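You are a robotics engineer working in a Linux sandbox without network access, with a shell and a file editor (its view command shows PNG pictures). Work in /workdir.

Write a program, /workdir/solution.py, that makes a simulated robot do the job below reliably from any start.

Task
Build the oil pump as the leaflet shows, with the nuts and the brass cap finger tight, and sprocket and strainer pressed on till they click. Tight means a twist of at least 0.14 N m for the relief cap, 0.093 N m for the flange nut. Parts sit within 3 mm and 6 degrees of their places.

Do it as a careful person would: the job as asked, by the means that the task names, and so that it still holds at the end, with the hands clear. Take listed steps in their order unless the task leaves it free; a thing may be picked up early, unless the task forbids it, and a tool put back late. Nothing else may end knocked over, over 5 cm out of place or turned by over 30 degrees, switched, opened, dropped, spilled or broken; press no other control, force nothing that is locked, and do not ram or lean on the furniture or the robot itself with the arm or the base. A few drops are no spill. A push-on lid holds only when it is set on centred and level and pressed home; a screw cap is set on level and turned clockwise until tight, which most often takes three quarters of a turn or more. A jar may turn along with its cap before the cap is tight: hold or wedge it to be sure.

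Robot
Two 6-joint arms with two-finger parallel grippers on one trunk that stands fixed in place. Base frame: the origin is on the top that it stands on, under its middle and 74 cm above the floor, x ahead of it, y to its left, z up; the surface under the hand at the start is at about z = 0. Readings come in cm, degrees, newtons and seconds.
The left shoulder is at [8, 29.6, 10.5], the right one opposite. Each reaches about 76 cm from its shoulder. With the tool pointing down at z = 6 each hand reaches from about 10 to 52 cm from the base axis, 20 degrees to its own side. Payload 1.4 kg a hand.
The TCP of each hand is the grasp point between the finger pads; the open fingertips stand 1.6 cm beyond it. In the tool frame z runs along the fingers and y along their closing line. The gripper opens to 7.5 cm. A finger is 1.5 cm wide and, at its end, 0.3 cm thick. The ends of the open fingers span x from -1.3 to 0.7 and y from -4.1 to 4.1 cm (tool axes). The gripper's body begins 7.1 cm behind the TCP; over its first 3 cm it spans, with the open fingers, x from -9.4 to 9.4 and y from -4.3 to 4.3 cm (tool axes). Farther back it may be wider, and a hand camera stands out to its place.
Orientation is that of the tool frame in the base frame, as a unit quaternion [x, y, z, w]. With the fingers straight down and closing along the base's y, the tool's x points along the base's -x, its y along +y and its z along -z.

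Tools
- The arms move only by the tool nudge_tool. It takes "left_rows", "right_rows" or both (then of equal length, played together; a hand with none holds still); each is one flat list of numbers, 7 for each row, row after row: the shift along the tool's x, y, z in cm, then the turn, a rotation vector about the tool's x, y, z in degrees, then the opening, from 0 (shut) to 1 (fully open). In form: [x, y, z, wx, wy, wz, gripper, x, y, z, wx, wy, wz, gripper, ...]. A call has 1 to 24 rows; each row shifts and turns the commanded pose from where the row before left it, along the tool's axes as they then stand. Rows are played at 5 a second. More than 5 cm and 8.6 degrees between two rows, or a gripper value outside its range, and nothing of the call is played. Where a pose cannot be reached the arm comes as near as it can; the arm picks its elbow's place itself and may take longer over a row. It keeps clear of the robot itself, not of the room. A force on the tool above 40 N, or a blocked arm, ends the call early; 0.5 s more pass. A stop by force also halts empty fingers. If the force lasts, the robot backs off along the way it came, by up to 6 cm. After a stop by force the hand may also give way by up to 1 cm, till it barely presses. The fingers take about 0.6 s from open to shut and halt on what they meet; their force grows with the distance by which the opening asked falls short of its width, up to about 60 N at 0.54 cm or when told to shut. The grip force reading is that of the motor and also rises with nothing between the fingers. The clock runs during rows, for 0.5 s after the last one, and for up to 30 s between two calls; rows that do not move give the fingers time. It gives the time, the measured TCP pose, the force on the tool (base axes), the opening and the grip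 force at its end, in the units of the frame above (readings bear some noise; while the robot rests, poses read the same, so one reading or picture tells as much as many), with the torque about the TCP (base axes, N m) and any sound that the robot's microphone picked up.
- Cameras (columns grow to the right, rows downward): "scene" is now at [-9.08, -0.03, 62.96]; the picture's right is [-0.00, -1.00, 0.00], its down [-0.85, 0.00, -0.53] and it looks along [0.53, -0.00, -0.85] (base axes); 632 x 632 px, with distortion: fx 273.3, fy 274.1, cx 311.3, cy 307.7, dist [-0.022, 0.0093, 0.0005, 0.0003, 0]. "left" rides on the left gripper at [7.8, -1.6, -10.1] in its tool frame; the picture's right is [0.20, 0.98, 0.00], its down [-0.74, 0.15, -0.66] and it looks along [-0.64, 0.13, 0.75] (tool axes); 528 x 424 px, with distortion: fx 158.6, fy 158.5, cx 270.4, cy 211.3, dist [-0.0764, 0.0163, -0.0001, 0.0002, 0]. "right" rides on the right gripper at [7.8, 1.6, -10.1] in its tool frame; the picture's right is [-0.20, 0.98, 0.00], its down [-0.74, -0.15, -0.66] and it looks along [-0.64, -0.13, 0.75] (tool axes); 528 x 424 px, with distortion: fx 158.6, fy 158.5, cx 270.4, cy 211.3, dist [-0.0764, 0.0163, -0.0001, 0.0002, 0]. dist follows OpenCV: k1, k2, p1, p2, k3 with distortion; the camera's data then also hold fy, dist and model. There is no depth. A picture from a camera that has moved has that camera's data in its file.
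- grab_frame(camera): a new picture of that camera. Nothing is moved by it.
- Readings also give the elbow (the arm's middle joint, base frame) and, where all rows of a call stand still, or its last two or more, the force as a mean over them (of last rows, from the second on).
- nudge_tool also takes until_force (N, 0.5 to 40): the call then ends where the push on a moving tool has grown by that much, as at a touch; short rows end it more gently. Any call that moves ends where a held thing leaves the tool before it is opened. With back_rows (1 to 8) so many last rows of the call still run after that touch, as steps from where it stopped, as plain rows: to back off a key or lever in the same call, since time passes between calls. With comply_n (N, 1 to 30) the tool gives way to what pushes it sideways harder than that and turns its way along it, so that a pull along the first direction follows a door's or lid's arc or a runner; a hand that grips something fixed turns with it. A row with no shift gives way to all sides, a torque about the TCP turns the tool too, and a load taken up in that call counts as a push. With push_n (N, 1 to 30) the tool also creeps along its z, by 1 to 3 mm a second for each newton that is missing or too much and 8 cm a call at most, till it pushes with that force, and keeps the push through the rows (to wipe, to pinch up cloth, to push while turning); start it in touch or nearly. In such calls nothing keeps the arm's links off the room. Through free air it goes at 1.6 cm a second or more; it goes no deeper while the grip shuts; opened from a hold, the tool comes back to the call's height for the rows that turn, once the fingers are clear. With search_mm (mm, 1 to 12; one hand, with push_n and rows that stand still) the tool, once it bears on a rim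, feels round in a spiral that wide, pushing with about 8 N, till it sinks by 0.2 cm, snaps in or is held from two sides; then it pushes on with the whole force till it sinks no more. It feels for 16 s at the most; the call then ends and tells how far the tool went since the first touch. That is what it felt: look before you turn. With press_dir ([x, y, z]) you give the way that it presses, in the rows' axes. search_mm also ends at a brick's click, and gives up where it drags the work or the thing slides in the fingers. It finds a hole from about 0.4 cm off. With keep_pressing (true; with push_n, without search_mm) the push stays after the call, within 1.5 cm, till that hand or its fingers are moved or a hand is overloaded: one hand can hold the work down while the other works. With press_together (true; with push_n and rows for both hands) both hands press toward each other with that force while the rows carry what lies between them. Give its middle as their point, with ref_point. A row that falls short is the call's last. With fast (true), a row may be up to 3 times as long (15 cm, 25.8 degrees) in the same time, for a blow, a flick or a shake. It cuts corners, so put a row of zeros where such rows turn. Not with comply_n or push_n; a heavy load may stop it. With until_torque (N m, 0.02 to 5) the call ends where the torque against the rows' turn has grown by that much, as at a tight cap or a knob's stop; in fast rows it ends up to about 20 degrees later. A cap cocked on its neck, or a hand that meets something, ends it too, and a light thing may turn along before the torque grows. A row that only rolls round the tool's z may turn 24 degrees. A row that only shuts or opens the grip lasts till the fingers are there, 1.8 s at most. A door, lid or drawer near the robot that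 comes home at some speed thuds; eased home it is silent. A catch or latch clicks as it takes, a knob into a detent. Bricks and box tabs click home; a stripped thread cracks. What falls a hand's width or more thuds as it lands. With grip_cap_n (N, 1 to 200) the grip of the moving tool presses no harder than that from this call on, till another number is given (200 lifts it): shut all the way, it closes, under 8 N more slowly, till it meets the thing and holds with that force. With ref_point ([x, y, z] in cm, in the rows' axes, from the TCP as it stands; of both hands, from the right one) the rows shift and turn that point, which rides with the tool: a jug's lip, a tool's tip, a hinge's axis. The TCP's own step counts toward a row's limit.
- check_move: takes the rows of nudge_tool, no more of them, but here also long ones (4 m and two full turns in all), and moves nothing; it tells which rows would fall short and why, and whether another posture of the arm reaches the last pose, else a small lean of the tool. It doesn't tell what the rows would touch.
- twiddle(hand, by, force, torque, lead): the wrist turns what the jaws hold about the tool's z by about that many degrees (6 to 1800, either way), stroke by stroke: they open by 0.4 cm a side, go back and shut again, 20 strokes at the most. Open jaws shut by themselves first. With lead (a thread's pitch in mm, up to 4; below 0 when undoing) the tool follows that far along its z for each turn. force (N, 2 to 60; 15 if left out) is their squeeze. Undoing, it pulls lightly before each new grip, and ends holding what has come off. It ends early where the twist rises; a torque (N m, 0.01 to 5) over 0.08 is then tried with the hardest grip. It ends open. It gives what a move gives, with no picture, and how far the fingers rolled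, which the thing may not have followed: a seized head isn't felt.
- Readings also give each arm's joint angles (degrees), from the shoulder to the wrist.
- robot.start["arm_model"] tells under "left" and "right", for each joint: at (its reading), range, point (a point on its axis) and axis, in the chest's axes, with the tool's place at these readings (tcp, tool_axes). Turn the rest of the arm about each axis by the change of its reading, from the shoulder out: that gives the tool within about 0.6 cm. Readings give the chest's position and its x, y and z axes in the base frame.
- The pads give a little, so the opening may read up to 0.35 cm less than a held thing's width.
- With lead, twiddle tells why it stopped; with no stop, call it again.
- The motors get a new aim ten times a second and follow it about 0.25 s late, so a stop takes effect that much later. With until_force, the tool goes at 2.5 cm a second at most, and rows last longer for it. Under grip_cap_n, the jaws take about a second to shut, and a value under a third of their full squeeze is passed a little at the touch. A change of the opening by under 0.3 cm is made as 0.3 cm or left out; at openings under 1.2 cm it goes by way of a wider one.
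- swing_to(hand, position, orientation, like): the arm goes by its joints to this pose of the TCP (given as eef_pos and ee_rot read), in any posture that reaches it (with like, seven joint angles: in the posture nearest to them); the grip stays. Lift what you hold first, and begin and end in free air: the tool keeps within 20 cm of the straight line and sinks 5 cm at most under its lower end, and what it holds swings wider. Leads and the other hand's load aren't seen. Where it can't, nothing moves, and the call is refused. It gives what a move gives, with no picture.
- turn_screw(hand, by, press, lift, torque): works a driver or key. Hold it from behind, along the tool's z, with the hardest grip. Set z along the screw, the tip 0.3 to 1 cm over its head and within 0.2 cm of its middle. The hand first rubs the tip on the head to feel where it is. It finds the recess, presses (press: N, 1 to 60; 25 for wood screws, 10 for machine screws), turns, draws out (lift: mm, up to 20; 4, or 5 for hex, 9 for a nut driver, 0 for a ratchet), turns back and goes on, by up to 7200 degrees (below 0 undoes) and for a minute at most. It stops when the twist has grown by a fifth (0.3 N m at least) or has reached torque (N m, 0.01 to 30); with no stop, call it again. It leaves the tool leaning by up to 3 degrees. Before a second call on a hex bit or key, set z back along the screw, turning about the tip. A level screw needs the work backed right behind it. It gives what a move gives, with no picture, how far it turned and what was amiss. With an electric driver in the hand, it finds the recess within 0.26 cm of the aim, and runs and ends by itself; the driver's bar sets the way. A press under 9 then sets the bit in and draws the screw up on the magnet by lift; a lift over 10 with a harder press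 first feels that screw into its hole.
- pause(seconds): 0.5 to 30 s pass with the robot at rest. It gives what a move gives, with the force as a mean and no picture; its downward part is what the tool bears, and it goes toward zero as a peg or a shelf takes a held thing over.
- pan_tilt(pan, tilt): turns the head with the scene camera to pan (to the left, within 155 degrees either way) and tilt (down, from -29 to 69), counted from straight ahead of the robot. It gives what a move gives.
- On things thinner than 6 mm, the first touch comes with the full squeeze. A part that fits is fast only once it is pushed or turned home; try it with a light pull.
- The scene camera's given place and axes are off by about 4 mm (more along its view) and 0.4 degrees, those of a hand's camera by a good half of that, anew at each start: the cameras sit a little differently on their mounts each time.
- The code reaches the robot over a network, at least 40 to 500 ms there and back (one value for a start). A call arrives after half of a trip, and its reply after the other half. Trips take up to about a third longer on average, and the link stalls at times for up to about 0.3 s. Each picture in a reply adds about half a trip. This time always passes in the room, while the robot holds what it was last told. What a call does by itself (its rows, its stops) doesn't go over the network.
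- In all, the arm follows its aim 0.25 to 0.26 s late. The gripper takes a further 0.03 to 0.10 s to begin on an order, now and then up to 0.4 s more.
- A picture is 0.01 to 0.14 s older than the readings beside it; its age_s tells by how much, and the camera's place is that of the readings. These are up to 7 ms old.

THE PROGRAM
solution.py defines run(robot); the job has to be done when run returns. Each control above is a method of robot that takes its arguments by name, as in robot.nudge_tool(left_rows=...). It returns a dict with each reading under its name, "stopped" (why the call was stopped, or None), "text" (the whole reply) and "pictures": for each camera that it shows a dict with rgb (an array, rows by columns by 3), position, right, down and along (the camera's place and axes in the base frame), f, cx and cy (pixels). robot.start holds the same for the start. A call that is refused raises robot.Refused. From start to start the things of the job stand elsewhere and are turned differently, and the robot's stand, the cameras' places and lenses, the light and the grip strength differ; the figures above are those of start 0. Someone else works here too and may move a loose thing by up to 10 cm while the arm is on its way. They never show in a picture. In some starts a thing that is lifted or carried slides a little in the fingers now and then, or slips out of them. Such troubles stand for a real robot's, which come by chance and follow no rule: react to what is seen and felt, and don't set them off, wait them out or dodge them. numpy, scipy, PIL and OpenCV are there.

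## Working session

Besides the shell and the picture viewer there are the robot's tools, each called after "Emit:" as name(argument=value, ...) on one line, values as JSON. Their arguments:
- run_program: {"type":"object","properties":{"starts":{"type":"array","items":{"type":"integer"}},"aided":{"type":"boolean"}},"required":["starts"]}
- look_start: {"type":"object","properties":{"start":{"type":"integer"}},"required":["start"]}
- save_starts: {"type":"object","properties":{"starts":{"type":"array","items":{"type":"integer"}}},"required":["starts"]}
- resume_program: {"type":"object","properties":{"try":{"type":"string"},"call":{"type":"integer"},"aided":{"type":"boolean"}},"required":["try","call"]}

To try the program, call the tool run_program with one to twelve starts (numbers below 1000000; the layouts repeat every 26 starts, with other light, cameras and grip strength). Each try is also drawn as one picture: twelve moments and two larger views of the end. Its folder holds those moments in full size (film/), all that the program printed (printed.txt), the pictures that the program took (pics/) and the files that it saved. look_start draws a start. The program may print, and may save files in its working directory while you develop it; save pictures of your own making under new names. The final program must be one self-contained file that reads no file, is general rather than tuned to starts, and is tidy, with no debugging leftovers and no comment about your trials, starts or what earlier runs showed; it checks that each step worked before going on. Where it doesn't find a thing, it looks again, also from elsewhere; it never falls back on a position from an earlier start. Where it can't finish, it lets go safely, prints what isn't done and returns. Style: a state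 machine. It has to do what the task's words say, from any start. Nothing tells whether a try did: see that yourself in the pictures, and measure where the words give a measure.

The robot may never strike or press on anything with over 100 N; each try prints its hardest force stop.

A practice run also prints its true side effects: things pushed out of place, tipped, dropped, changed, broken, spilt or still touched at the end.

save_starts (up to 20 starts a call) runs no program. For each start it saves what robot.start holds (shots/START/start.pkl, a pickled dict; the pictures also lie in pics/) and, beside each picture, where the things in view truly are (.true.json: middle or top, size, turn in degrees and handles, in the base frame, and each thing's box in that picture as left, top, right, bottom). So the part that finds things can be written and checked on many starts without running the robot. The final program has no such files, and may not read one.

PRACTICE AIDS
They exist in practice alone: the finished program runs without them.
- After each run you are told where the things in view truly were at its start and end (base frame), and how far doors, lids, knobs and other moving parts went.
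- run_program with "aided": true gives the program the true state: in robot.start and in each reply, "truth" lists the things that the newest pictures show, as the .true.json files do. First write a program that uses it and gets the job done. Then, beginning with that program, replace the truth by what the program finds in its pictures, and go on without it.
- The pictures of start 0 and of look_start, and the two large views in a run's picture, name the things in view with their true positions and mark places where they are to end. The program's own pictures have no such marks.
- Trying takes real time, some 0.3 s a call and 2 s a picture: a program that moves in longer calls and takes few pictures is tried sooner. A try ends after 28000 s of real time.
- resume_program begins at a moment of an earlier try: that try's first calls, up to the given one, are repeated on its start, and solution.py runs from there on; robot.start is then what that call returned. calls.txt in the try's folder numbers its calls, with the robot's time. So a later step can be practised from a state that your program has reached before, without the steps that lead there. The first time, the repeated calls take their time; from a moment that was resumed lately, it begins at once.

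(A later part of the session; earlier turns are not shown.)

View /workdir/tmp/v.png

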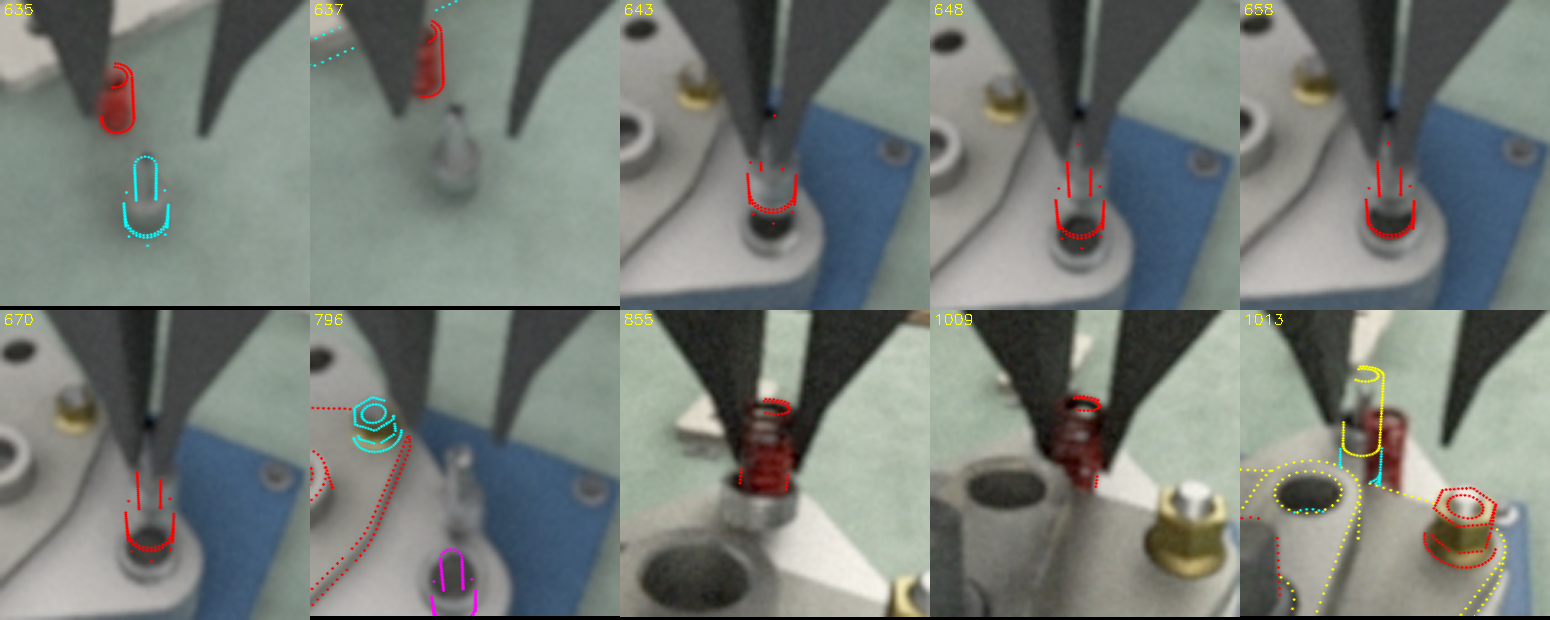

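```bash
cd /workdir && cat src/p5_find.py; sed -n '1,/^class Outline/p' src/p4_view.py
```

```text
# ---------------------------------------------------------------------------
# Finding things in pictures
# ---------------------------------------------------------------------------

CHANCE_SUPPORT, CERTAIN_SUPPORT, CERTAIN_LEAD = 0.3, 0.47, 18
PART_LEVEL, INSPECTED_RADIUS = 1.2, 3.5
COLOURED = (LEAFLET, NUT, CAP, SPRING)
DBG = []


def patches(mask, least):
    """The outlines, in pixels, of the connected patches of a mask."""
    outlines, _ = cv2.findContours(mask.astype(np.uint8), cv2.RETR_LIST, cv2.CHAIN_APPROX_NONE)
    return [outline[:, 0] for outline in outlines if -cv2.contourArea(outline, oriented=True) > least]


def best_fit(solid, poses, view, doubt, pivot=None, others=(), tries=3000):
    """The best fit of a solid near any of some poses."""
    fits = [fit(solid, start, [view], doubt, pivot, others, expected=pose)
            for pose in poses for start in search(solid, pose, view, doubt, pivot, others, tries, 1 + tries // 1000)]
    return max(fits, key=lambda found: found.support, default=None)


def find_body(view):
    """The pump body's pose, starting from its blue plate, which may show in two pieces."""
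    pieces = [view.on_level(outline, PLATE_TOP)[:, :2].astype(np.float32)
              for outline in patches(view.colours[..., 1] < -0.5, 30)]
    plates = []
    for pair in itertools.combinations_with_replacement([p for p in pieces if np.abs(p).max() < 90], 2):
        middle, sides, angle = cv2.minAreaRect(np.vstack(pair))
        plate = shift(*middle, 0) @ turn_z(angle + 90 * (sides[0] < sides[1]))
        plates.append((length(np.subtract((max(sides), min(sides)), PLATE_SIZE)), plate))
    poses = [plate @ turn_z(angle) @ shift(-PLATE_MIDDLE[0], -PLATE_MIDDLE[1], 0)
             for misfit, plate in sorted(plates, key=lambda entry: entry[0])[:2] if misfit < 4 for angle in (0, 180)]
    found = best_fit(BODY, poses, view, (0.8, 0.8, 0.01, 0.01, 0.01, 4))
    return found.pose if found and found.support > 0.5 else None


def find_leaflet(view, body):
    """The pose of the leaflet: a light sheet somewhere behind the pump, with darker things all round it."""
    greyer, _, lighter = np.moveaxis(view.colours, -1, 0)
    votes = cv2.blur(np.where((greyer > 0.05) & (lighter > -0.1), 1, -1).astype(np.float32) * view.usable, (5, 5))
    foot, head = (ring[:2] for ring in LEAFLET_SHEET.rings())
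    across, up = (share[:, None] for share in combinations(*[np.r_[-0.06, np.linspace(0.04, 0.96, 14), 1.06]] * 2))
    points = foot[0] + across * (foot[1] - foot[0]) + up * (head[0] - foot[0])
    weights = np.where(np.maximum(np.abs(across - 0.5), np.abs(up - 0.5)) < 0.5, 1, -2)
    x, y, heading = combinations(np.arange(-20, 21, 1.5), np.arange(6, 30, 1.5), np.arange(-20, 21, 4))
    poses = body @ shift(x, y, 0) @ turn_z(heading)
    best = np.argmax(view.sample(view.project(apply(poses, points)), votes) @ weights)
    found = best_fit(LEAFLET, [poses[best]], view, (1.0, 1.0, 0.6, 0.4, 0.4, 3), others=[(BODY, body)])
    foot = view.on_level([view.project(found.pose[:3, 3])], 0)[0]
    return shift(foot) @ turn_z(bearing(found.pose[:3, 0])) if found.support > 0.65 else None


def resting_pivot(solid, pose):
    """A level frame in the middle of a part; if the part lies, x runs along it."""
    return shift(apply(pose, solid.middle)) @ turn_z(bearing(pose[:3, 2]))


def resting_doubt(kind, pose, place, heading):
    if 20 < tilt_of(pose) < 160:
        return covariance((place, place, 0.12, 3, 4, heading))
    return covariance((place, place, 0.06, 0.3, 0.3, heading if kind.period else 0.1))


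def landings(view, pixel, kind, pose, shapes):
    """The shifts that take a resting pose along the line of sight through a pixel onto the bench or onto a shape."""
    middle = apply(pose, kind.solid.middle)
    heights = np.arange(0, PLATE_TOP + 0.2 if kind.colour == GREY else STUD_TOP + 0.2, 0.1)
    feet = view.on_level([pixel], heights[:, None] + middle[2]) - middle[2] * UP
    sunk = np.any([solid.contains(apply(inverse(place), feet + 0.05 * UP)) for solid, place in shapes], 0)
    borne = np.any([solid.contains(apply(inverse(place), feet - 0.06 * UP)) for solid, place in shapes], 0)
    return shift(feet[(heights == 0) | (borne & ~sunk)] - middle * (1, 1, 0))


def nudged(view, solid, pose, pixels):
    """A pose, moved on its level so that the solid moves by some pixels in the view."""
    middle = apply(pose, solid.middle)
    return shift(view.on_level([view.project(middle) + pixels], middle[2])[0] - middle) @ pose


def match_silhouette(view, solid, pose, votes, centre):
    """The greatest sum of votes, which lie round a centre, under a solid's silhouette, and the pose that gives it."""
    polygons = view.polygons(solid, pose) or [np.zeros((1, 1, 2), np.int32)]
    left, top, wide, high = cv2.boundingRect(np.vstack(polygons))
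    if max(wide, high) > len(votes):
        return 0.0, pose
    template = np.zeros((high, wide), np.float32)
    for polygon in polygons:
        cv2.fillConvexPoly(template, polygon - (left, top), 1)
    skip = np.maximum((len(votes) - np.array([wide, high])) // 2 - len(votes) // 6, 0)
    sums = cv2.matchTemplate(votes[skip[1]:len(votes) - skip[1], skip[0]:len(votes) - skip[0]], template, cv2.TM_CCORR)
    _, best, _, place = cv2.minMaxLoc(sums)
    return best, nudged(view, solid, pose, centre - len(votes) // 2 + skip + place - (left, top))


def centred(view, solid, pose, centre):
    pixels = view.project(apply(pose, solid.corners))
    return nudged(view, solid, pose, centre - (pixels.min(0) + pixels.max(0)) / 2)


def guesses(view, blob, unseen, kinds, shapes):
    """Kinds and poses whose silhouette is like a blob of pixels, each with how like it is, up to 1."""
    left, top, wide, high = cv2.boundingRect(blob.astype(np.uint8))
    centre, size = np.array([left + wide // 2, top + high // 2]), max(wide, high) * 3 // 2 + 6
    found = []
    for kind in kinds:
        own = blob & (view.foreground == kind.colour)
        if np.sum(~grown(~own, 1)) < 0.1 * blob.sum():
            continue
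        votes = np.where(own, 1, np.where(unseen | (view.foreground >= 0), -0.1, -1)).astype(np.float32)
        votes = cv2.getRectSubPix(votes, (2 * size + 1,) * 2, centre.astype(float))
        for poses in (landing @ group for group in kind.resting_poses
                      for landing in landings(view, centre, kind, group[0], shapes)):
            matches = [match_silhouette(view, kind.solid, centred(view, kind.solid, pose, centre), votes, centre)
                       for pose in poses]
            least = 0.75 * max(total for total, _ in matches)
            sums, poses = zip(*(match_silhouette(view, kind.solid, pose, votes, centre) if total > least else (total, pose)
                                for total, pose in matches))
            picked = []
            for k in np.argsort(sums)[::-1]:
                if sums[k] > 0.88 * max(sums) and all(abs(wrap(k - other, len(sums))) > 1 for other in picked):
                    picked.append(k)
            found += [(sums[k] / own.sum(), kind, poses[k]) for k in picked[:8]]
    best = max((guess[0] for guess in found), default=0)
    return [guess for guess in found if guess[0] > 0.7 * best > 0]


def share_hidden(view, unseen, solid, pose):
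    silhouette = view.covered_by([(solid, pose)])
    return np.sum(silhouette & unseen) / (silhouette.sum() + 1)


def identify(views, blob, unseen, kinds, shapes):
    """The part that best explains a blob in the first view and the edges there in all of them, or None."""
    options = [(-np.inf, None)]
    for likeness, kind, pose in guesses(views[0], blob, unseen, kinds, shapes):
        solid, pivot = kind.solid, resting_pivot(kind.solid, pose)
        first = best_fit(solid, [pose], views[0], resting_doubt(kind, pose, 0.15 + solid.radius / 20, 8), pivot, shapes, 1000)
        fits = [first] + [best_fit(solid, [first.pose], view, resting_doubt(kind, pose, 0.2, 2), pivot, shapes, 300)
                          for view in views[1:] if first.support > CHANCE_SUPPORT]
        count = sum(found.count for found in fits)
        support = sum(found.support * found.count for found in fits) / (count + 1)
        merit = likeness ** 2 * (support - CHANCE_SUPPORT) * count * solid.spacing
        DBG.append((kind.name, round(float(tilt_of(pose))), round(float(likeness), 2), [round(f.support, 2) for f in fits], count, round(float(merit), 1)))
        if count > 20 and support > 0.45 - 0.2 * likeness + min(share_hidden(views[0], unseen, solid, first.pose) / 2, 0.2):
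            options.append((merit * (1.0 if round(tilt_of(pose)) == kind.tilts[0] else 0.9),
                            Thing(solid, first.pose, kind, support, support > CERTAIN_SUPPORT)))
    return max(options, key=lambda option: option[0])[1]


def tell_gears_apart(views, gear, kinds, shapes):
    """Which gear it is and which way round it lies: only the lengths of the shaft's ends tell."""
    flipped = gear.pose @ shift(0, 0, GEAR_WHEEL.low + GEAR_WHEEL.high) @ turn_x(180)
    twins = [(kind, pose) for kind in (LONG, SHORT) for pose in (gear.pose, flipped)
             if kind in kinds and min(abs(tilt_of(pose) - tilt) for tilt in kind.tilts) < 22]
    if len(twins) < 2:
        return gear
    pivot, scores = resting_pivot(*gear.shape), np.zeros(len(twins))
    for view in views:
        seen = best_fit(gear.solid, [gear.pose], view, resting_doubt(gear.kind, gear.pose, 0.2, 2), pivot, shapes, 1000)
        fits = [fit(kind.solid, seen.pose @ inverse(gear.pose) @ pose, [view], (0.1, 0.1, 0.1, 2, 2, 2), pivot, shapes,
                    (2, 1.5, 1.5)) for kind, pose in twins]
        votes = np.where(view.foreground >= 0, 1, -1) * ~blind_spots(view, shapes, 0.3)
        pixel_area = length(view.eye - gear.middle) ** 2 / np.prod(view.focal)
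        scores += [(found.support - CERTAIN_SUPPORT) * found.count
                   + 5 * pixel_area * votes[view.covered_by([(kind.solid, found.pose)])].sum()
                   for (kind, _), found in zip(twins, fits)]
    kind, pose = twins[scores.argmax()]
    return Thing(kind.solid, pose, kind, gear.support, gear.certain and np.diff(np.sort(scores))[-1] > CERTAIN_LEAD)


def hidden_by(view, shapes, margin):
    """The pixels that show some shapes or come within a margin of them."""
    nudges = shift(*circle(margin, corners=4).T, 0)
    return grown(view.covered_by([(solid, nudge @ pose) for solid, pose in shapes for nudge in nudges]), 2)


def blind_spots(view, fixtures, margin):
    """The pixels in which no loose part would stand out; before grey things brass and red ones do."""
    body = next(pose for solid, pose in fixtures if solid is BODY)
    warmer = cv2.GaussianBlur(view.colours[..., 1], (0, 0), 1)
    grey = [(BODY_BUT_BLUE if solid is BODY else solid, pose) for solid, pose in fixtures if solid not in COLOURED]
    return ((view.usable == 0) | np.any(np.abs(apply(inverse(body), view.places(0))[..., :2]) > BENCH_TOP, -1)
            | hidden_by(view, [(solid, pose) for solid, pose in fixtures if solid in COLOURED], margin)
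            | hidden_by(view, grey, margin) & ~grown(warmer > 0.65, 1)
            | hidden_by(view, [(BODY, body)], margin) & grown(warmer < -0.27, 1))


def blobs(view, unseen):
    """Yields the blobs that stand out from the bench and have the size of parts, each with its place."""
    mask = grown(~grown(unseen | (view.foreground < 0), 1), 1)
    _, labels, stats, centres = cv2.connectedComponentsWithStats(mask.astype(np.uint8))
    for label in 1 + np.argsort(-stats[1:, cv2.CC_STAT_AREA]):
        place = view.on_level([centres[label]], PART_LEVEL)[0]
        distance, depth = length(place - view.eye), (place - view.eye) @ view.pose[:3, 2]
        if 1.2 < stats[label, cv2.CC_STAT_AREA] * depth ** 3 / distance / np.prod(view.focal) < 250:
            yield labels == label, place


def blob_at(view, unseen, place):
    """The largest blob that reaches to near a place, or None."""
    near = np.linalg.norm(view.places(PART_LEVEL)[..., :2] - place[:2], axis=-1) < INSPECTED_RADIUS
    return next((blob for blob, _ in blobs(view, unseen) if np.any(blob & near)), None)


def find_parts(views, place, kinds, fixtures):
    """The parts that lie near a place, going by the blobs in the first of the views."""
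    parts, shapes = [], list(fixtures)
    unseen = blind_spots(views[0], shapes, 0.3)
    for _ in range(6):
        blob = blob_at(views[0], unseen, place)
        if blob is None:
            break
        DBG.append(None)
        part = identify(views, blob, unseen, kinds, shapes)
        if part:
            parts.append(tell_gears_apart(views, part, kinds, shapes) if part.kind in (LONG, SHORT) else part)
            shapes.append(parts[-1].shape)
            blob = grown(views[0].covered_by(shapes[-1:]), 4)
        unseen |= blob
    return parts
# ---------------------------------------------------------------------------
# Pictures, and fitting shapes to the edges in them
# ---------------------------------------------------------------------------

EDGE_CONTRAST = 5.0
DIRECTIONS = 12


class View:
    """A picture with its camera; pose takes the camera's frame to the base frame."""

    def __init__(self, picture):
        self.rgb = np.asarray(picture["rgb"])
        self.image = cv2.GaussianBlur(self.rgb.astype(np.float32), (0, 0), 0.6)
        self.image *= np.clip(150 / np.percentile(self.image[:len(self.image) * 3 // 5], 70), 0.8, 1.8)
        self.focal = np.array([picture["f"], picture.get("fy", picture["f"])])
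        self.centre = np.array([picture["cx"], picture["cy"]]) - 0.5
        self.lens = np.array(picture.get("dist", np.zeros(5)), float)
        axes = np.column_stack([picture["right"], picture["down"], picture["along"]])
        self.pose = shift(picture["position"])
        self.pose[:3, :3] = Rotation.from_matrix(axes).as_matrix()
        self.usable = np.zeros(self.rgb.shape[:2], np.uint8)
        self.usable[3:-3, 3:-3] = 1

    @property
    def eye(self):
        return self.pose[:3, 3]

    def project(self, points):
        local = (np.asarray(points, float) - self.eye) @ self.pose[:3, :3]
        depth = np.maximum(local[..., 2], 1e-3)
        x, y = (np.clip(local[..., k] / depth, -4, 4) for k in (0, 1))
        k1, k2, p1, p2, k3 = self.lens
        r2 = x * x + y * y
        gain = 1 + r2 * (k1 + r2 * (k2 + r2 * k3))
        bent = np.stack([x * gain + 2 * p1 * x * y + p2 * (r2 + 2 * x * x),
                         y * gain + p1 * (r2 + 2 * y * y) + 2 * p2 * x * y], -1)
        return bent * self.focal + self.centre

    def rays(self, pixels):
        flat = ((np.asarray(pixels, float) - self.centre) / self.focal).reshape(-1, 1, 2)
        flat = cv2.undistortPointsIter(flat, np.eye(3), self.lens, None, None, (cv2.TERM_CRITERIA_COUNT, 30, 0))
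        return unit(np.c_[flat[:, 0], np.ones(len(flat))]) @ self.pose[:3, :3].T

    def on_level(self, pixels, height):
        rays = self.rays(pixels)
        return self.eye + rays * ((height - self.eye[2]) / np.minimum(rays[:, 2:], -1e-3))

    def places(self, height):
        """For every pixel the point that it shows at a height."""
        high, wide = self.usable.shape
        rows, columns = combinations(np.arange(1.5, high, 4), np.arange(1.5, wide, 4))
        return cv2.resize(self.on_level(np.c_[columns, rows], height).reshape(len(set(rows)), -1, 3), (wide, high))

    def sample(self, pixels, image=None, smooth=cv2.INTER_LINEAR):
        """Values of an image at pixels, which are given as an array of two dimensions or three."""
        image = self.image if image is None else image
        grid = np.asarray(pixels, np.float32)
        if grid.size == 0:
            return np.zeros(grid.shape[:-1] + image.shape[2:], image.dtype)
        values = cv2.remap(image, grid.reshape(len(grid), -1, 2), None, smooth)
        return values.reshape(grid.shape[:-1] + image.shape[2:])

    def shows(self, pixels):
        return self.sample(pixels, self.usable, cv2.INTER_NEAREST) > 0

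    @cached_property
    def colours(self):
        """How much greyer (less green), warmer (red against blue) and lighter each pixel is than the bench."""
        red, green, blue = np.moveaxis(np.log(self.image + 6), -1, 0)
        colours = np.stack([(red + blue) / 2 - green, red - blue, green], -1)
        bench = (np.abs(colours[..., 0] + 0.14) < 0.06) & (np.abs(colours[..., 1]) < 0.35) & (green > 4.2)
        return colours - (np.median(colours[bench], 0) if bench.sum() > 2000 else np.float32((-0.13, 0, 4.9)))

    @cached_property
    def foreground(self):
        """For each pixel the colour of the part that it may show, or -1 for the bare bench or the blue plate."""
        soft = cv2.GaussianBlur(np.log(self.image + 25), (0, 0), 0.7)
        slope = np.hypot(*(contrast(cv2.Scharr(soft, -1, *order, scale=1 / 32)) for order in ((1, 0), (0, 1))))
        edges = slope > 0.022 + 3 * np.percentile(slope[self.usable > 0], 25)
        greyer, warmer, lighter = np.moveaxis(cv2.GaussianBlur(self.colours, (0, 0), 1), -1, 0)
        blue = warmer < -0.45
        marked = ~grown(~grown(edges, 2), 3) & ~grown(blue, 3)
        marked |= ~blue & ((np.abs(greyer) > 0.065) | (warmer > 0.3) | (lighter < -1.1))
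        holes, _ = ndimage.label(~marked)
        marked |= np.bincount(holes.ravel())[holes] < 150
        colour = np.where(warmer < 0.4, GREY, np.where(greyer > 0.3 * warmer, RED, BRASS))
        return np.where(marked, colour, -1)

    def polygons(self, solid, pose):
        """Convex polygons, in whole pixels, that together cover a solid."""
        points = apply(pose, np.vstack(solid.pieces))
        ahead = unit(points - self.eye) @ self.pose[:3, 2] > 0.3
        pixels = np.round(self.project(points)).astype(np.int32)
        piece = np.repeat(np.arange(len(solid.pieces)), [len(piece) for piece in solid.pieces])
        return [cv2.convexHull(pixels[ahead & (piece == number)]) for number in np.unique(piece[ahead])]

    def covered_by(self, shapes):
        mask = np.zeros_like(self.usable)
        for solid, pose in shapes:
            for polygon in self.polygons(solid, pose):
                cv2.fillConvexPoly(mask, polygon, 1)
        return mask > 0

    def leave_out(self, centres, radii):
        """Marks the pixels that some balls cover as not usable."""
        for centre, radius in zip(centres, radii):
            if (centre - self.eye) @ self.pose[:3, 2] > radius:
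                rim = apply(shift(centre) @ turn(turn_between(UP, unit(centre - self.eye))),
                            np.c_[circle(1.1 * radius, corners=12), np.zeros(12)])
                cv2.fillConvexPoly(self.usable, cv2.convexHull(self.project(rim).clip(-9999, 9999).astype(np.int32)), 0)

    @cached_property
    def edge_distances(self):
        """For each of the directions, every pixel's distance from an edge whose normal points that way."""
        soft = cv2.GaussianBlur(self.image, (0, 0), 0.6)
        dx, dy = (cv2.Scharr(soft, -1, *order, scale=1 / 32) for order in ((1, 0), (0, 1)))
        xx, yy = contrast(dx) ** 2, contrast(dy) ** 2
        angle = np.arctan2(contrast(dx + dy) ** 2 - xx - yy, xx - yy) / 2
        size = np.sqrt(xx + yy) * 100
        edges = cv2.Canny((size * np.cos(angle)).astype(np.int16), (size * np.sin(angle)).astype(np.int16),
                          70 * EDGE_CONTRAST, 130 * EDGE_CONTRAST, L2gradient=True) > 0
        sector = angle / np.pi * DIRECTIONS
        maps = [edges & (np.abs(wrap(sector - k, DIRECTIONS)) < 1.2) for k in range(DIRECTIONS)]
        maps = np.stack([cv2.distanceTransform((~m).astype(np.uint8), cv2.DIST_L2, 3) for m in maps])
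        return np.minimum(maps, 100)


class Outline:
```

```bash
cd /workdir && wc -l src/*.py && cat src/p91_hands.py
```

```text
    66 src/explore_base.py
   125 src/p1_geom.py
   167 src/p2_solid.py
   213 src/p30_models.py
   118 src/p35_kinds.py
   267 src/p4_view.py
   222 src/p5_find.py
   244 src/p6_arm.py
   109 src/p7_bench.py
   236 src/p8_plan.py
   147 src/p90_lookout.py
   286 src/p91_hands.py
   215 src/p92_job.py
    79 src/x_survey.py
  2494 total
# ---------------------------------------------------------------------------
# Handling: taking, setting down, setting in, pressing and screwing
# ---------------------------------------------------------------------------

HOVER, EMPTY_GRIP = 0.3, 0.25
GUIDED_DEPTH, HEIGHT_TOLERANCE = 0.25, 0.22
FEELING_FORCE, SLIDING_FORCE = 12.0, 4.0
RUNNING_SQUEEZE, RUNNING_TORQUE, FULL_SQUEEZE = 25, 0.15, 60
# How a part that does not go in is tried again: shifted along the camera's view and across it (cm), and turned.
PECKS = ((0, 0, 0), (0, 0, 1), (0.17, 0, -1), (-0.17, 0, 2), (0.34, 0, 0.5), (-0.34, 0, 0), (0, 0.15, 0), (0, -0.15, 0))


class Fitter:
    def __init__(self, bench, lookout):
        self.bench, self.lookout = bench, lookout

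    def find_again(self, arm, thing, view):
        """Finds a part anew in a near view; gives the frame and the doubt with which it was looked for."""
        pivot = resting_pivot(*thing.shape)
        doubt = resting_doubt(thing.kind, thing.pose, 0.3, 3) + np.diag(np.diag(arm.doubt_about(pivot)) * (0, 0, 1, 1, 1, 0))
        found = best_fit(thing.solid, [thing.pose], view, doubt, pivot, self.bench.shapes(thing))
        if found.support < 0.6 * thing.support:
            raise Setback(f"the {thing.kind.name} is no longer where it was seen")
        thing.pose = found.pose
        return pivot, doubt

    def slide(self, thing, touch):
        """Slides a part over the bench under the tips of the shut fingers."""
        arm, way = touch.arm, (touch.target - thing.pose)[:3, 3]
        arm.opening = touch.opening
        self.bench.travel(arm, LIFT @ thing.pose @ touch.tool)
        self.find_again(arm, thing, arm.look())
        arm.move(shift(0, 0, HOVER) @ thing.pose @ touch.tool, pace=1)
        arm.settle(shift(0, 0, HOVER) @ thing.pose @ touch.tool, 0.15, 3)
        with contextlib.suppress(FellShort):
            for _ in range(3):
                arm.bear_down(FINGERTIP, SLIDING_FORCE + min(self.bench.setbacks, 5))
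        arm.move(shift(way) @ arm.goal, pace=0.5)
        thing.pose = touch.target
        arm.relax()
        arm.move(LIFT @ arm.goal, pace=1)

    def take(self, thing, grasp):
        """Goes in to a part with two looks on the way, grips it and lifts it."""
        arm = grasp.arm
        arm.opening = grasp.opening
        self.bench.travel(arm, backed_off(thing.pose @ grasp.tool))
        far = arm.look()
        pivot, doubt = self.find_again(arm, thing, far)
        arm.move(backed_off(thing.pose @ grasp.tool, 1.2), pace=1.5)
        thing.pose = fit(*thing.shape, [far, arm.look()], doubt + covariance((0, 0, 0.12, 0, 0, 0)),
                         pivot, self.bench.shapes(thing), (3, 2, 1.5, 1.5)).pose
        self.grip(thing, grasp, unit(far.eye - thing.middle))
        self.bench.loose.remove(thing)
        arm.move(LIFT @ arm.goal, pace=1)

    def grip(self, thing, grasp, line_of_sight):
        """Shuts the hand on a part; where it meets a wider place lower down, the part is nearer than it seemed."""
        arm = grasp.arm
        for nearer in (0, 0.25, 0.25):
            if nearer:
                arm.set_opening(grasp.opening)
                thing.pose = shift(nearer * line_of_sight) @ thing.pose
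            arm.move(thing.pose @ grasp.tool, pace=1)
            arm.settle(thing.pose @ grasp.tool, 0.07, 3)
            arm.set_opening(0, grip_cap_n=thing.kind.squeeze)
            if arm.width - grasp.width < 0.15:
                break
        if not -0.32 < arm.width - grasp.width < 0.15:
            raise Setback(f"the grip on the {thing.kind.name} reads {arm.width} cm instead of {grasp.width} cm")
        pads = pad_point(0.25)
        slip = apply(inverse(arm.pose) @ thing.pose @ grasp.tool, pads) - pads
        thing.pose = shift(slip * (1, 0, 1)) @ inverse(grasp.tool)
        arm.load = thing

    def regrip(self, thing):
        """Takes hold again of a part that stands in its seat. Gives the grasp."""
        errands = (Errand(thing.pose[None], sure=sure) for sure in (True, False))
        grasp = next(filter(None, (choose_grasp(self.bench, thing, errand, self.bench.arms) for errand in errands)), None)
        if grasp is None:
            raise Setback(f"no hand has room to grip the {thing.kind.name} again")
        arm = grasp.arm
        arm.opening = grasp.opening
        self.bench.travel(arm, backed_off(thing.pose @ grasp.tool))
        self.lookout.look(arm)
        arm.settle(backed_off(thing.pose @ grasp.tool), 0.15, 2)
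        self.grip(thing, grasp, UP)
        self.bench.fixed.remove(thing)
        return grasp

    def look_at_load(self, arm, view):
        """Finds how the part sits in the fingers, where it may have slid or swung round."""
        if arm.width < EMPTY_GRIP:
            raise Setback(f"the {arm.load.kind.name} has slipped out")
        tool = view.pose @ inverse(arm.mount)
        solid, pose, pads = arm.load.solid, tool @ arm.load.pose, tool @ shift(pad_point(0.25))
        spin, others = 1.0 if arm.load.kind.period else 0.3, self.bench.shapes()
        found = fit(solid, pose, [view], (0.1, 0.03, 0.07, 0.3, 1, spin), pads, others, (3, 2, 1.5, 1.5))
        if found.count > 40:
            slid = best_fit(solid, [pose], view, (0.3, 0.03, 0.3, 0.4, 2, spin), pads, others, 1500)
            found = slid if slid.count > 40 and slid.support > max(found.support + 0.06, 0.38) else found
        if found.count > 40 and found.support < 0.36:
            poses = pads @ turn_y(np.array([-26, -12, 12, 26])) @ inverse(pads) @ pose
            swung = best_fit(solid, poses, view, (0.08, 0.03, 0.08, 0.4, 5, spin), pads, others, 1500)
            found = swung if swung.count > 40 and swung.support > max(found.support + 0.18, 0.48) else found
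        arm.load.pose = inverse(tool) @ found.pose

    def bring(self, arm, pose):
        """Brings the part in the hand to a pose nearby."""
        tool = pose @ inverse(arm.load.pose)
        arm.move(tool, pace=1.5)
        arm.settle(tool, point=arm.load.pose[:3, 3])

    def lower(self, arm, pose, lag=0.9):
        """Lets the part in the hand down, straight through a pose, till the hand trails its goal by lag."""
        for _ in range(14):
            trailing = (arm.pose - arm.goal)[:3, 3]
            if trailing[2] > lag or length(trailing) > 1.2:
                return
            miss = pose[:3, 3] - arm.load_pose[:3, 3]
            in_the_air = trailing[2] < lag / 2 and length(trailing) < 0.8 and miss[2] < 0.1
            arm.move(shift(*miss[:2] * in_the_air / 2, -lag / 2) @ arm.goal)
        raise Setback(f"the {arm.load.kind.name} met nothing on its way down")

    def push(self, arm, step, limit):
        """Bears down on the part, harder whenever it does not give, up to a limit or till it clicks."""
        force = 5.0
        for _ in range(25):
            before = arm.pose[2, 3]
            arm.bear_down(arm.load.pose[:3, 3], force)
            force += 3 * (before - arm.pose[2, 3] < 0.2)
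            if force > limit or (step.clicks and arm.heard_click):
                break
        arm.bear_down(arm.load.pose[:3, 3], 2)

    def seen_height(self, arm):
        """How high the part's foot is, going by a picture of it and the pump body, since the arm bends under load."""
        view, body = arm.look(), self.bench.body
        found = fit(BODY, body.pose, [view], (0.15, 0.15, 0.15, 0.6, 0.6, 0.6), shift(arm.pose[:3, 3]),
                    self.bench.shapes(body) + [(arm.load.solid, arm.load_pose)], (5, 4, 3, 2, 1.5, 1.5))
        if found.support > 0.45 and found.count > 40:
            view.pose = body.pose @ inverse(found.pose) @ view.pose
        self.look_at_load(arm, view)
        return (view.pose @ inverse(arm.mount) @ arm.load.pose)[2, 3]

    def let_go(self, arm, thing, width):
        """Opens the hand as far as there is room and draws it back."""
        opening = free_opening(self.bench, arm, arm.pose, width, thing) or width + 0.6
        arm.load = None
        arm.set_opening(min(opening, width + 1.2))
        self.draw_back(arm)

    def draw_back(self, arm, rise=STAND_OFF):
        """Takes the hand away along its fingers, or else upward, as far as the arm allows."""
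        for share in (1, 0.6, 0.3):
            for pose in (backed_off(arm.goal, rise * share), shift(0, 0, rise * share) @ arm.goal)[bool(arm.load):]:
                if ease(arm.joints_at(pose)) > 0:
                    with contextlib.suppress(FellShort):
                        return arm.move(pose, pace=1)

    def set_down(self, grasp):
        """Lays the part in the hand on the bench: as planned or, if it has slid too far for that, as it hangs."""
        arm, thing, pose = grasp.arm, grasp.arm.load, grasp.target
        joints = arm.joints_at(pose @ inverse(thing.pose))
        if not (ease(joints) > 2 and self.bench.clearance(arm, joints, grasp.width)[0] > -0.1):
            pose = pose @ grasp.tool @ thing.pose
            pose = shift(0, 0, -apply(pose, thing.solid.corners)[:, 2].min()) @ pose
        self.bench.travel(arm, shift(0, 0, 1.0) @ pose @ inverse(thing.pose))
        self.look_at_load(arm, arm.look())
        self.bring(arm, shift(0, 0, HOVER) @ pose)
        self.lower(arm, pose, 0.5)
        arm.relax()
        thing.pose = pose
        self.bench.loose.append(thing)
        self.let_go(arm, thing, arm.width)

    def set_in(self, arm, step, seat):
        """Sets the part in the hand onto its seat."""
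        def above(height):
            return shift(0, 0, height - step.home) @ seat

        self.bench.travel(arm, above(step.clear + 0.8) @ inverse(arm.load.pose))
        self.look_at_load(arm, self.lookout.look(arm))
        arm.heard_click = False
        if step.clear > step.mouth:
            self.bring(arm, above(step.clear + HOVER))
        for tries, (along, across, spin) in enumerate(PECKS):
            aside = apply(turn_z(bearing(arm.pose[:3, 1])), (across, along, 0))
            mouth = shift(aside) @ above(step.mouth) @ turn_z(spin * (8 if step.kind is SHORT else 0.5))
            self.bring(arm, shift(0, 0, HOVER) @ mouth)
            self.look_at_load(arm, self.lookout.look(arm))
            arm.settle(shift(0, 0, HOVER) @ mouth @ inverse(arm.load.pose), point=arm.load.pose[:3, 3])
            self.lower(arm, mouth)
            height = self.seen_height(arm)
            for guided in (False, True):
                if height > step.rest + HEIGHT_TOLERANCE / 2 and (height < step.mouth - GUIDED_DEPTH) == guided:
                    self.push(arm, step, step.force if guided else min(step.force, FEELING_FORCE + 2 * tries))
                    height = self.seen_height(arm)
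            if height < step.rest + HEIGHT_TOLERANCE and (not step.pitch or self.start_thread(arm)):
                return
        raise Setback(f"the {step.kind.name} does not go in")

    def start_thread(self, arm):
        """Gives the part in the hand its first turn under a light push; tells whether it then stands a light pull."""
        arm.bear_down(arm.load.pose[:3, 3], 6)
        arm.move(*(turn_about(arm.load_pose[:3, 3], -angle * UP) @ arm.goal for angle in np.linspace(0, FIRST_TURN, 12)))
        arm.relax()
        low = arm.pose
        arm.move(shift(0, 0, 1.4) @ low, pace=0.5)
        held = arm.pose[2, 3] - low[2, 3] < 0.7
        if held:
            arm.move(low, pace=0.5)
        return held

    def see_seated(self, arm, thing, *other_poses):
        """The fit of a part on its seat, seen from where the hand is, or None if it does not show."""
        doubt = (0.05, 0.05, 0.25, 0.5, 0.5, min(thing.kind.period / 5, 3 if thing.kind is LID else 15) + 0.01)
        view = self.lookout.look(arm)
        found = best_fit(thing.solid, [thing.pose, *other_poses], view, doubt, others=self.bench.shapes(thing), tries=1500)
        return found if found.support > 0.42 and found.count > 25 else None

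    def look_over(self, arm, thing, seat):
        """The lowest fit of a part on its seat, seen from other sides too unless it shows at home; or None."""
        fits, eyes = [], []
        while arm:
            fits += filter(None, [self.see_seated(arm, thing, shift(0, 0, seat[2, 3] - thing.pose[2, 3]) @ thing.pose)])
            eyes.append(apply(arm.pose, arm.mount[:3, 3]))
            enough = len(eyes) > 3 or any(found.pose[2, 3] < seat[2, 3] + HEIGHT_TOLERANCE for found in fits)
            arm = None if enough else self.lookout.face(thing.middle, self.bench.arms, eyes)
        return min(fits, key=lambda found: found.pose[2, 3], default=None)

    def screw(self, step, thing, seat):
        """Runs a part down its thread, stroke by stroke, and tightens it. Gives the grasp that did it."""
        grasp, least, most = choose_turning(self.bench, thing, seat)
        arm, sweep = grasp.arm, min((most - least - 10) // 60 * 60, 180)
        first, last = (least + most + sweep) / 2, (least + most - sweep) / 2

        def tool(heading, rise):
            return shift(0, 0, rise) @ seat @ turn_z(heading) @ grasp.tool

        def swing(start, end, rise, pace, **options):
            arm.move(*tool(np.linspace(start, end, int(abs(end - start) / pace) + 2)[1:], rise), **options)

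        def look():
            seen = straying(thing.pose, (self.see_seated(arm, thing) or thing).pose)
            thing.pose = thing.pose @ shift(0, 0, seen[2]) @ turn_z(seen[5] * (abs(seen[5]) > 10))

        def on_flats():
            return first + 5 - (first + 5 - bearing((inverse(seat) @ thing.pose)[:3, 0])) % 60

        arm.opening, slowly, misses = grasp.opening, False, 0
        self.bench.travel(arm, tool(on_flats(), TURNING_STAND_OFF))
        look()
        arm.move(tool(on_flats(), TURNING_STAND_OFF))
        for stroke in range(int(12 * 360 / sweep)):
            start, rise = on_flats(), max(thing.pose[2, 3] - step.home, 0.0)
            arm.move(tool(start, rise), pace=1)
            arm.settle(tool(start, rise), 0.12, 2)
            arm.set_opening(0, grip_cap_n=FULL_SQUEEZE if slowly else RUNNING_SQUEEZE)
            if not 0.85 * grasp.width < arm.width < 1.35 * grasp.width:
                misses += 1
                if misses > 2:
                    raise Setback(f"the {step.kind.name} is not on its thread")
                arm.set_opening(grasp.opening)
                look()
                continue
            try:
                if slowly:
                    swing(start, last, rise - 0.1, 4, until_torque=step.torque)
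                else:
                    swing(start, last, rise - 0.3, 22, fast=True, until_torque=RUNNING_TORQUE)
                slowly |= rise < step.pitch / 4
            except Tightened:
                if slowly:
                    thing.pose = shift(0, 0, rise) @ seat @ turn_z(straying(tool(0, 0), arm.pose)[5])
                    self.let_go(arm, thing, grasp.opening - 0.6)
                    return grasp
                slowly = True
            end = last + wrap(difference(tool(last, 0), arm.pose)[5] - 90) + 90
            thing.pose = shift(0, 0, rise - step.pitch * (start - end) / 360) @ seat @ turn_z(end)
            arm.opening = grasp.opening
            arm.move(tool(end, rise), tool(end, rise))
            swing(end, on_flats(), rise, 22, fast=True)
            if slowly or stroke % 2:
                look()
        raise Setback(f"the {step.kind.name} does not get tight")
```

```bash
cd /workdir && cat src/p92_job.py
```

```text
# ---------------------------------------------------------------------------
# The state machine
# ---------------------------------------------------------------------------

SETBACKS_ALLOWED = 9


class State(Enum):
    GET_READY = auto()
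    SEARCH = auto()
    INSPECT = auto()
    SLIDE = auto()
    TAKE = auto()
    SET_DOWN = auto()
    SET_IN = auto()
    PRESS = auto()
    LET_GO = auto()
    SCREW = auto()
    CHECK = auto()
    REGRIP = auto()
    RECOVER = auto()
    FINISH = auto()
    DONE = auto()


class Job:
    """Each state has a method of its name that does its work and gives the next state."""

    def __init__(self, robot):
        readings = dict(robot.start)
        self.robot = robot
        self.bench = Bench([Arm(robot, readings, name) for name in SIDE])
        self.lookout = Lookout(robot, self.bench)
        self.fitter = Fitter(self.bench, self.lookout)
        self.to_do = list(STEPS)
        self.thing = self.grasp = self.taken_from = self.seat = None
        self.fastened = False

    def run(self):
        state = State.GET_READY
        while state is not State.DONE and self.bench.setbacks < 2 * SETBACKS_ALLOWED:
            try:
                state = getattr(self, state.name.lower())()
            except (Setback, self.robot.Refused, np.linalg.LinAlgError, cv2.error) as trouble:
                print(f"Setback in {state.name}: {trouble}")
                self.bench.setbacks += 1
                state = State.RECOVER
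        print("Not done: " + ", ".join(step.kind.name for step in self.to_do) if self.to_do else "The pump is built.")

    @property
    def step(self):
        return self.to_do[0]

    @property
    def arm(self):
        return self.grasp.arm

    def seats(self):
        """The poses in which the step's part may end."""
        body, headings = self.bench.body.pose, np.array(ALL_ROUND)
        if self.step.kind is LID:
            headings = np.zeros(1)
        elif self.step.kind is SHORT:
            mate = next(thing for thing in self.bench.fixed if thing.kind is LONG)
            headings = np.arange(SHORT.period / 2, 360, SHORT.period) - bearing((inverse(body) @ mate.pose)[:3, 0])
        return body @ shift(*self.step.place, self.step.home) @ turn_z(headings)

    def kinds_to_do(self):
        return [step.kind for step in self.to_do]

    def plans(self, things, arms):
        """Yields things, each with a grasp or None: one that takes it to its seat, or to a better place on the bench."""
        for sure, choose, thing in itertools.product((True, False), (choose_grasp, choose_relay), things):
            if not (sure and choose is choose_relay and self.bench.setbacks > SETBACKS_ALLOWED / 2):
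                yield thing, choose(self.bench, thing, Errand(self.seats(), self.step.stations, sure), arms)
        for thing in things:
            yield thing, choose_slide(self.bench, thing, arms)

    def plan(self, things, arms):
        """The first plan that works out for any of the things that is of the step's kind."""
        things = [thing for thing in things if thing.kind is self.step.kind]
        for thing, grasp in self.plans(things, arms):
            if grasp and self.bench.has_way(grasp.arm, backed_off(thing.pose @ grasp.tool)):
                return thing, grasp
            if grasp and len(arms) > 1:
                plans = (self.plan(things, [arm]) for arm in sorted(arms, key=lambda arm: arm is grasp.arm))
                return next(filter(all, plans), (None, None))
        return None, None

    def is_in_seat(self):
        """Whether the part that the hand holds, or held till just now, is guided by its seat."""
        foot = self.arm.load_pose[:3, 3]
        return length((foot - self.seats()[0, :3, 3])[:2]) < 0.7 and foot[2] < self.step.mouth - GUIDED_DEPTH

    def get_ready(self):
        for arm in self.bench.arms:
            heading = turn_z(arm.joints[0] * arm.side)
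            over_bench = shift(*arm_root(arm.side)[:2], 13) @ heading @ shift(17, 0, 0) @ turn_y(5) @ POINTING_DOWN
            arm.follow([joints_for(arm.side, over_bench)])
            arm.renew_aim()
            arm.find_camera()
            arm.follow([np.r_[arm.aim[0], DRAWN_IN[1:]], PARKED])
        self.lookout.find_fixtures()
        for arm in self.bench.arms:
            self.lookout.walk_round_body(arm)
        return State.SEARCH

    def search(self):
        if self.lookout.in_doubt([self.step.kind]):
            self.lookout.search(self.kinds_to_do())
        if self.lookout.missing([self.step.kind]):
            self.bench.setbacks += SETBACKS_ALLOWED // 3
            raise Setback(f"the {self.step.kind.name} is not to be found")
        return State.INSPECT

    def inspect(self):
        things = sorted((thing for thing in self.bench.loose if thing.kind is self.step.kind),
                        key=lambda thing: -thing.support)
        first = self.bench.setbacks // 3 % len(things)
        things = things[first:] + things[:first]
        thing, grasp = self.plan(things, self.bench.arms)
        arm, parts = self.lookout.inspect((thing or things[0]).middle, [grasp.arm] if grasp else self.bench.arms,
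                                          self.kinds_to_do())
        self.thing, self.grasp = self.plan(parts, [arm])
        if self.grasp is None:
            raise Setback(f"there is no {self.step.kind.name} to be gripped where it was seen")
        return State.TAKE if self.grasp.width else State.SLIDE

    def slide(self):
        self.fitter.slide(self.thing, self.grasp)
        self.bench.setbacks += 1
        return State.SEARCH

    def take(self):
        self.taken_from = self.thing.pose
        self.fitter.take(self.thing, self.grasp)
        for_seat = length(self.grasp.target[:3, 3] - self.seats()[0, :3, 3]) < 0.1
        return State.SET_IN if for_seat else State.SET_DOWN

    def set_down(self):
        self.fitter.set_down(self.grasp)
        self.bench.setbacks += 1
        return State.SEARCH if self.bench.setbacks <= SETBACKS_ALLOWED else State.FINISH

    def set_in(self):
        self.seat, self.fastened = self.grasp.target, False
        self.fitter.set_in(self.arm, self.step, self.seat)
        return State.PRESS if self.step.clicks and not self.arm.heard_click else State.LET_GO

    def press(self):
        self.fitter.push(self.arm, self.step, self.step.force)
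        return State.LET_GO

    def let_go(self):
        self.fastened |= self.step.clicks and self.arm.heard_click
        self.arm.relax()
        left = straying(self.seat, self.arm.load_pose)
        self.thing.pose = self.seat @ shift(0, 0, max(left[2], 0)) @ turn_z(left[5])
        self.bench.fixed.append(self.thing)
        self.fitter.let_go(self.arm, self.thing, self.grasp.width)
        return State.SCREW if self.step.pitch else State.CHECK

    def screw(self):
        self.grasp = self.fitter.screw(self.step, self.thing, self.seat)
        self.fastened = True
        return State.CHECK

    def check(self):
        step, found = self.step, self.fitter.look_over(self.arm, self.thing, self.seat)
        if found:
            self.thing.pose = self.seat @ shift(0, 0, max(found.pose[2, 3] - step.home, 0)) @ turn_z(straying(self.seat, found.pose)[5])
        elif not self.fastened:
            self.lookout.search(self.kinds_to_do())
            if step.kind not in self.lookout.missing(self.kinds_to_do()):
                self.bench.fixed.remove(self.thing)
                raise Setback(f"the {step.kind.name} has come off its seat")
        if self.thing.pose[2, 3] > step.home + HEIGHT_TOLERANCE or ((step.pitch or step.clicks) and not self.fastened):
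            self.bench.setbacks += 2
            return State.FINISH if self.bench.setbacks > SETBACKS_ALLOWED else State.SCREW if step.pitch else State.REGRIP
        self.thing.pose[2, 3] = step.home
        self.to_do.pop(0)
        self.thing, self.bench.setbacks = None, 0
        return State.SEARCH if self.to_do else State.FINISH

    def regrip(self):
        self.grasp = self.fitter.regrip(self.thing)
        self.arm.heard_click = False
        return State.PRESS

    def recover(self):
        if self.bench.body is None:
            return State.GET_READY if self.bench.setbacks < 3 else State.DONE
        for arm in self.bench.arms:
            if arm.load and self.is_in_seat():
                return State.LET_GO
            if not arm.is_parked:
                arm.relax()
                if arm.load is None or arm.width < EMPTY_GRIP:
                    arm.load = None
                    arm.set_opening(arm.width + 1.0)
                self.fitter.draw_back(arm)
            if arm.load:
                self.grasp.target = choose_place(self.bench, self.grasp, self.taken_from)
                return State.SET_DOWN
        if not self.to_do or self.bench.setbacks > SETBACKS_ALLOWED:
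            return State.FINISH
        return State.CHECK if self.thing in self.bench.fixed else State.SEARCH

    def finish(self):
        self.bench.park()
        return State.DONE


def run(robot):
    Job(robot).run()
```

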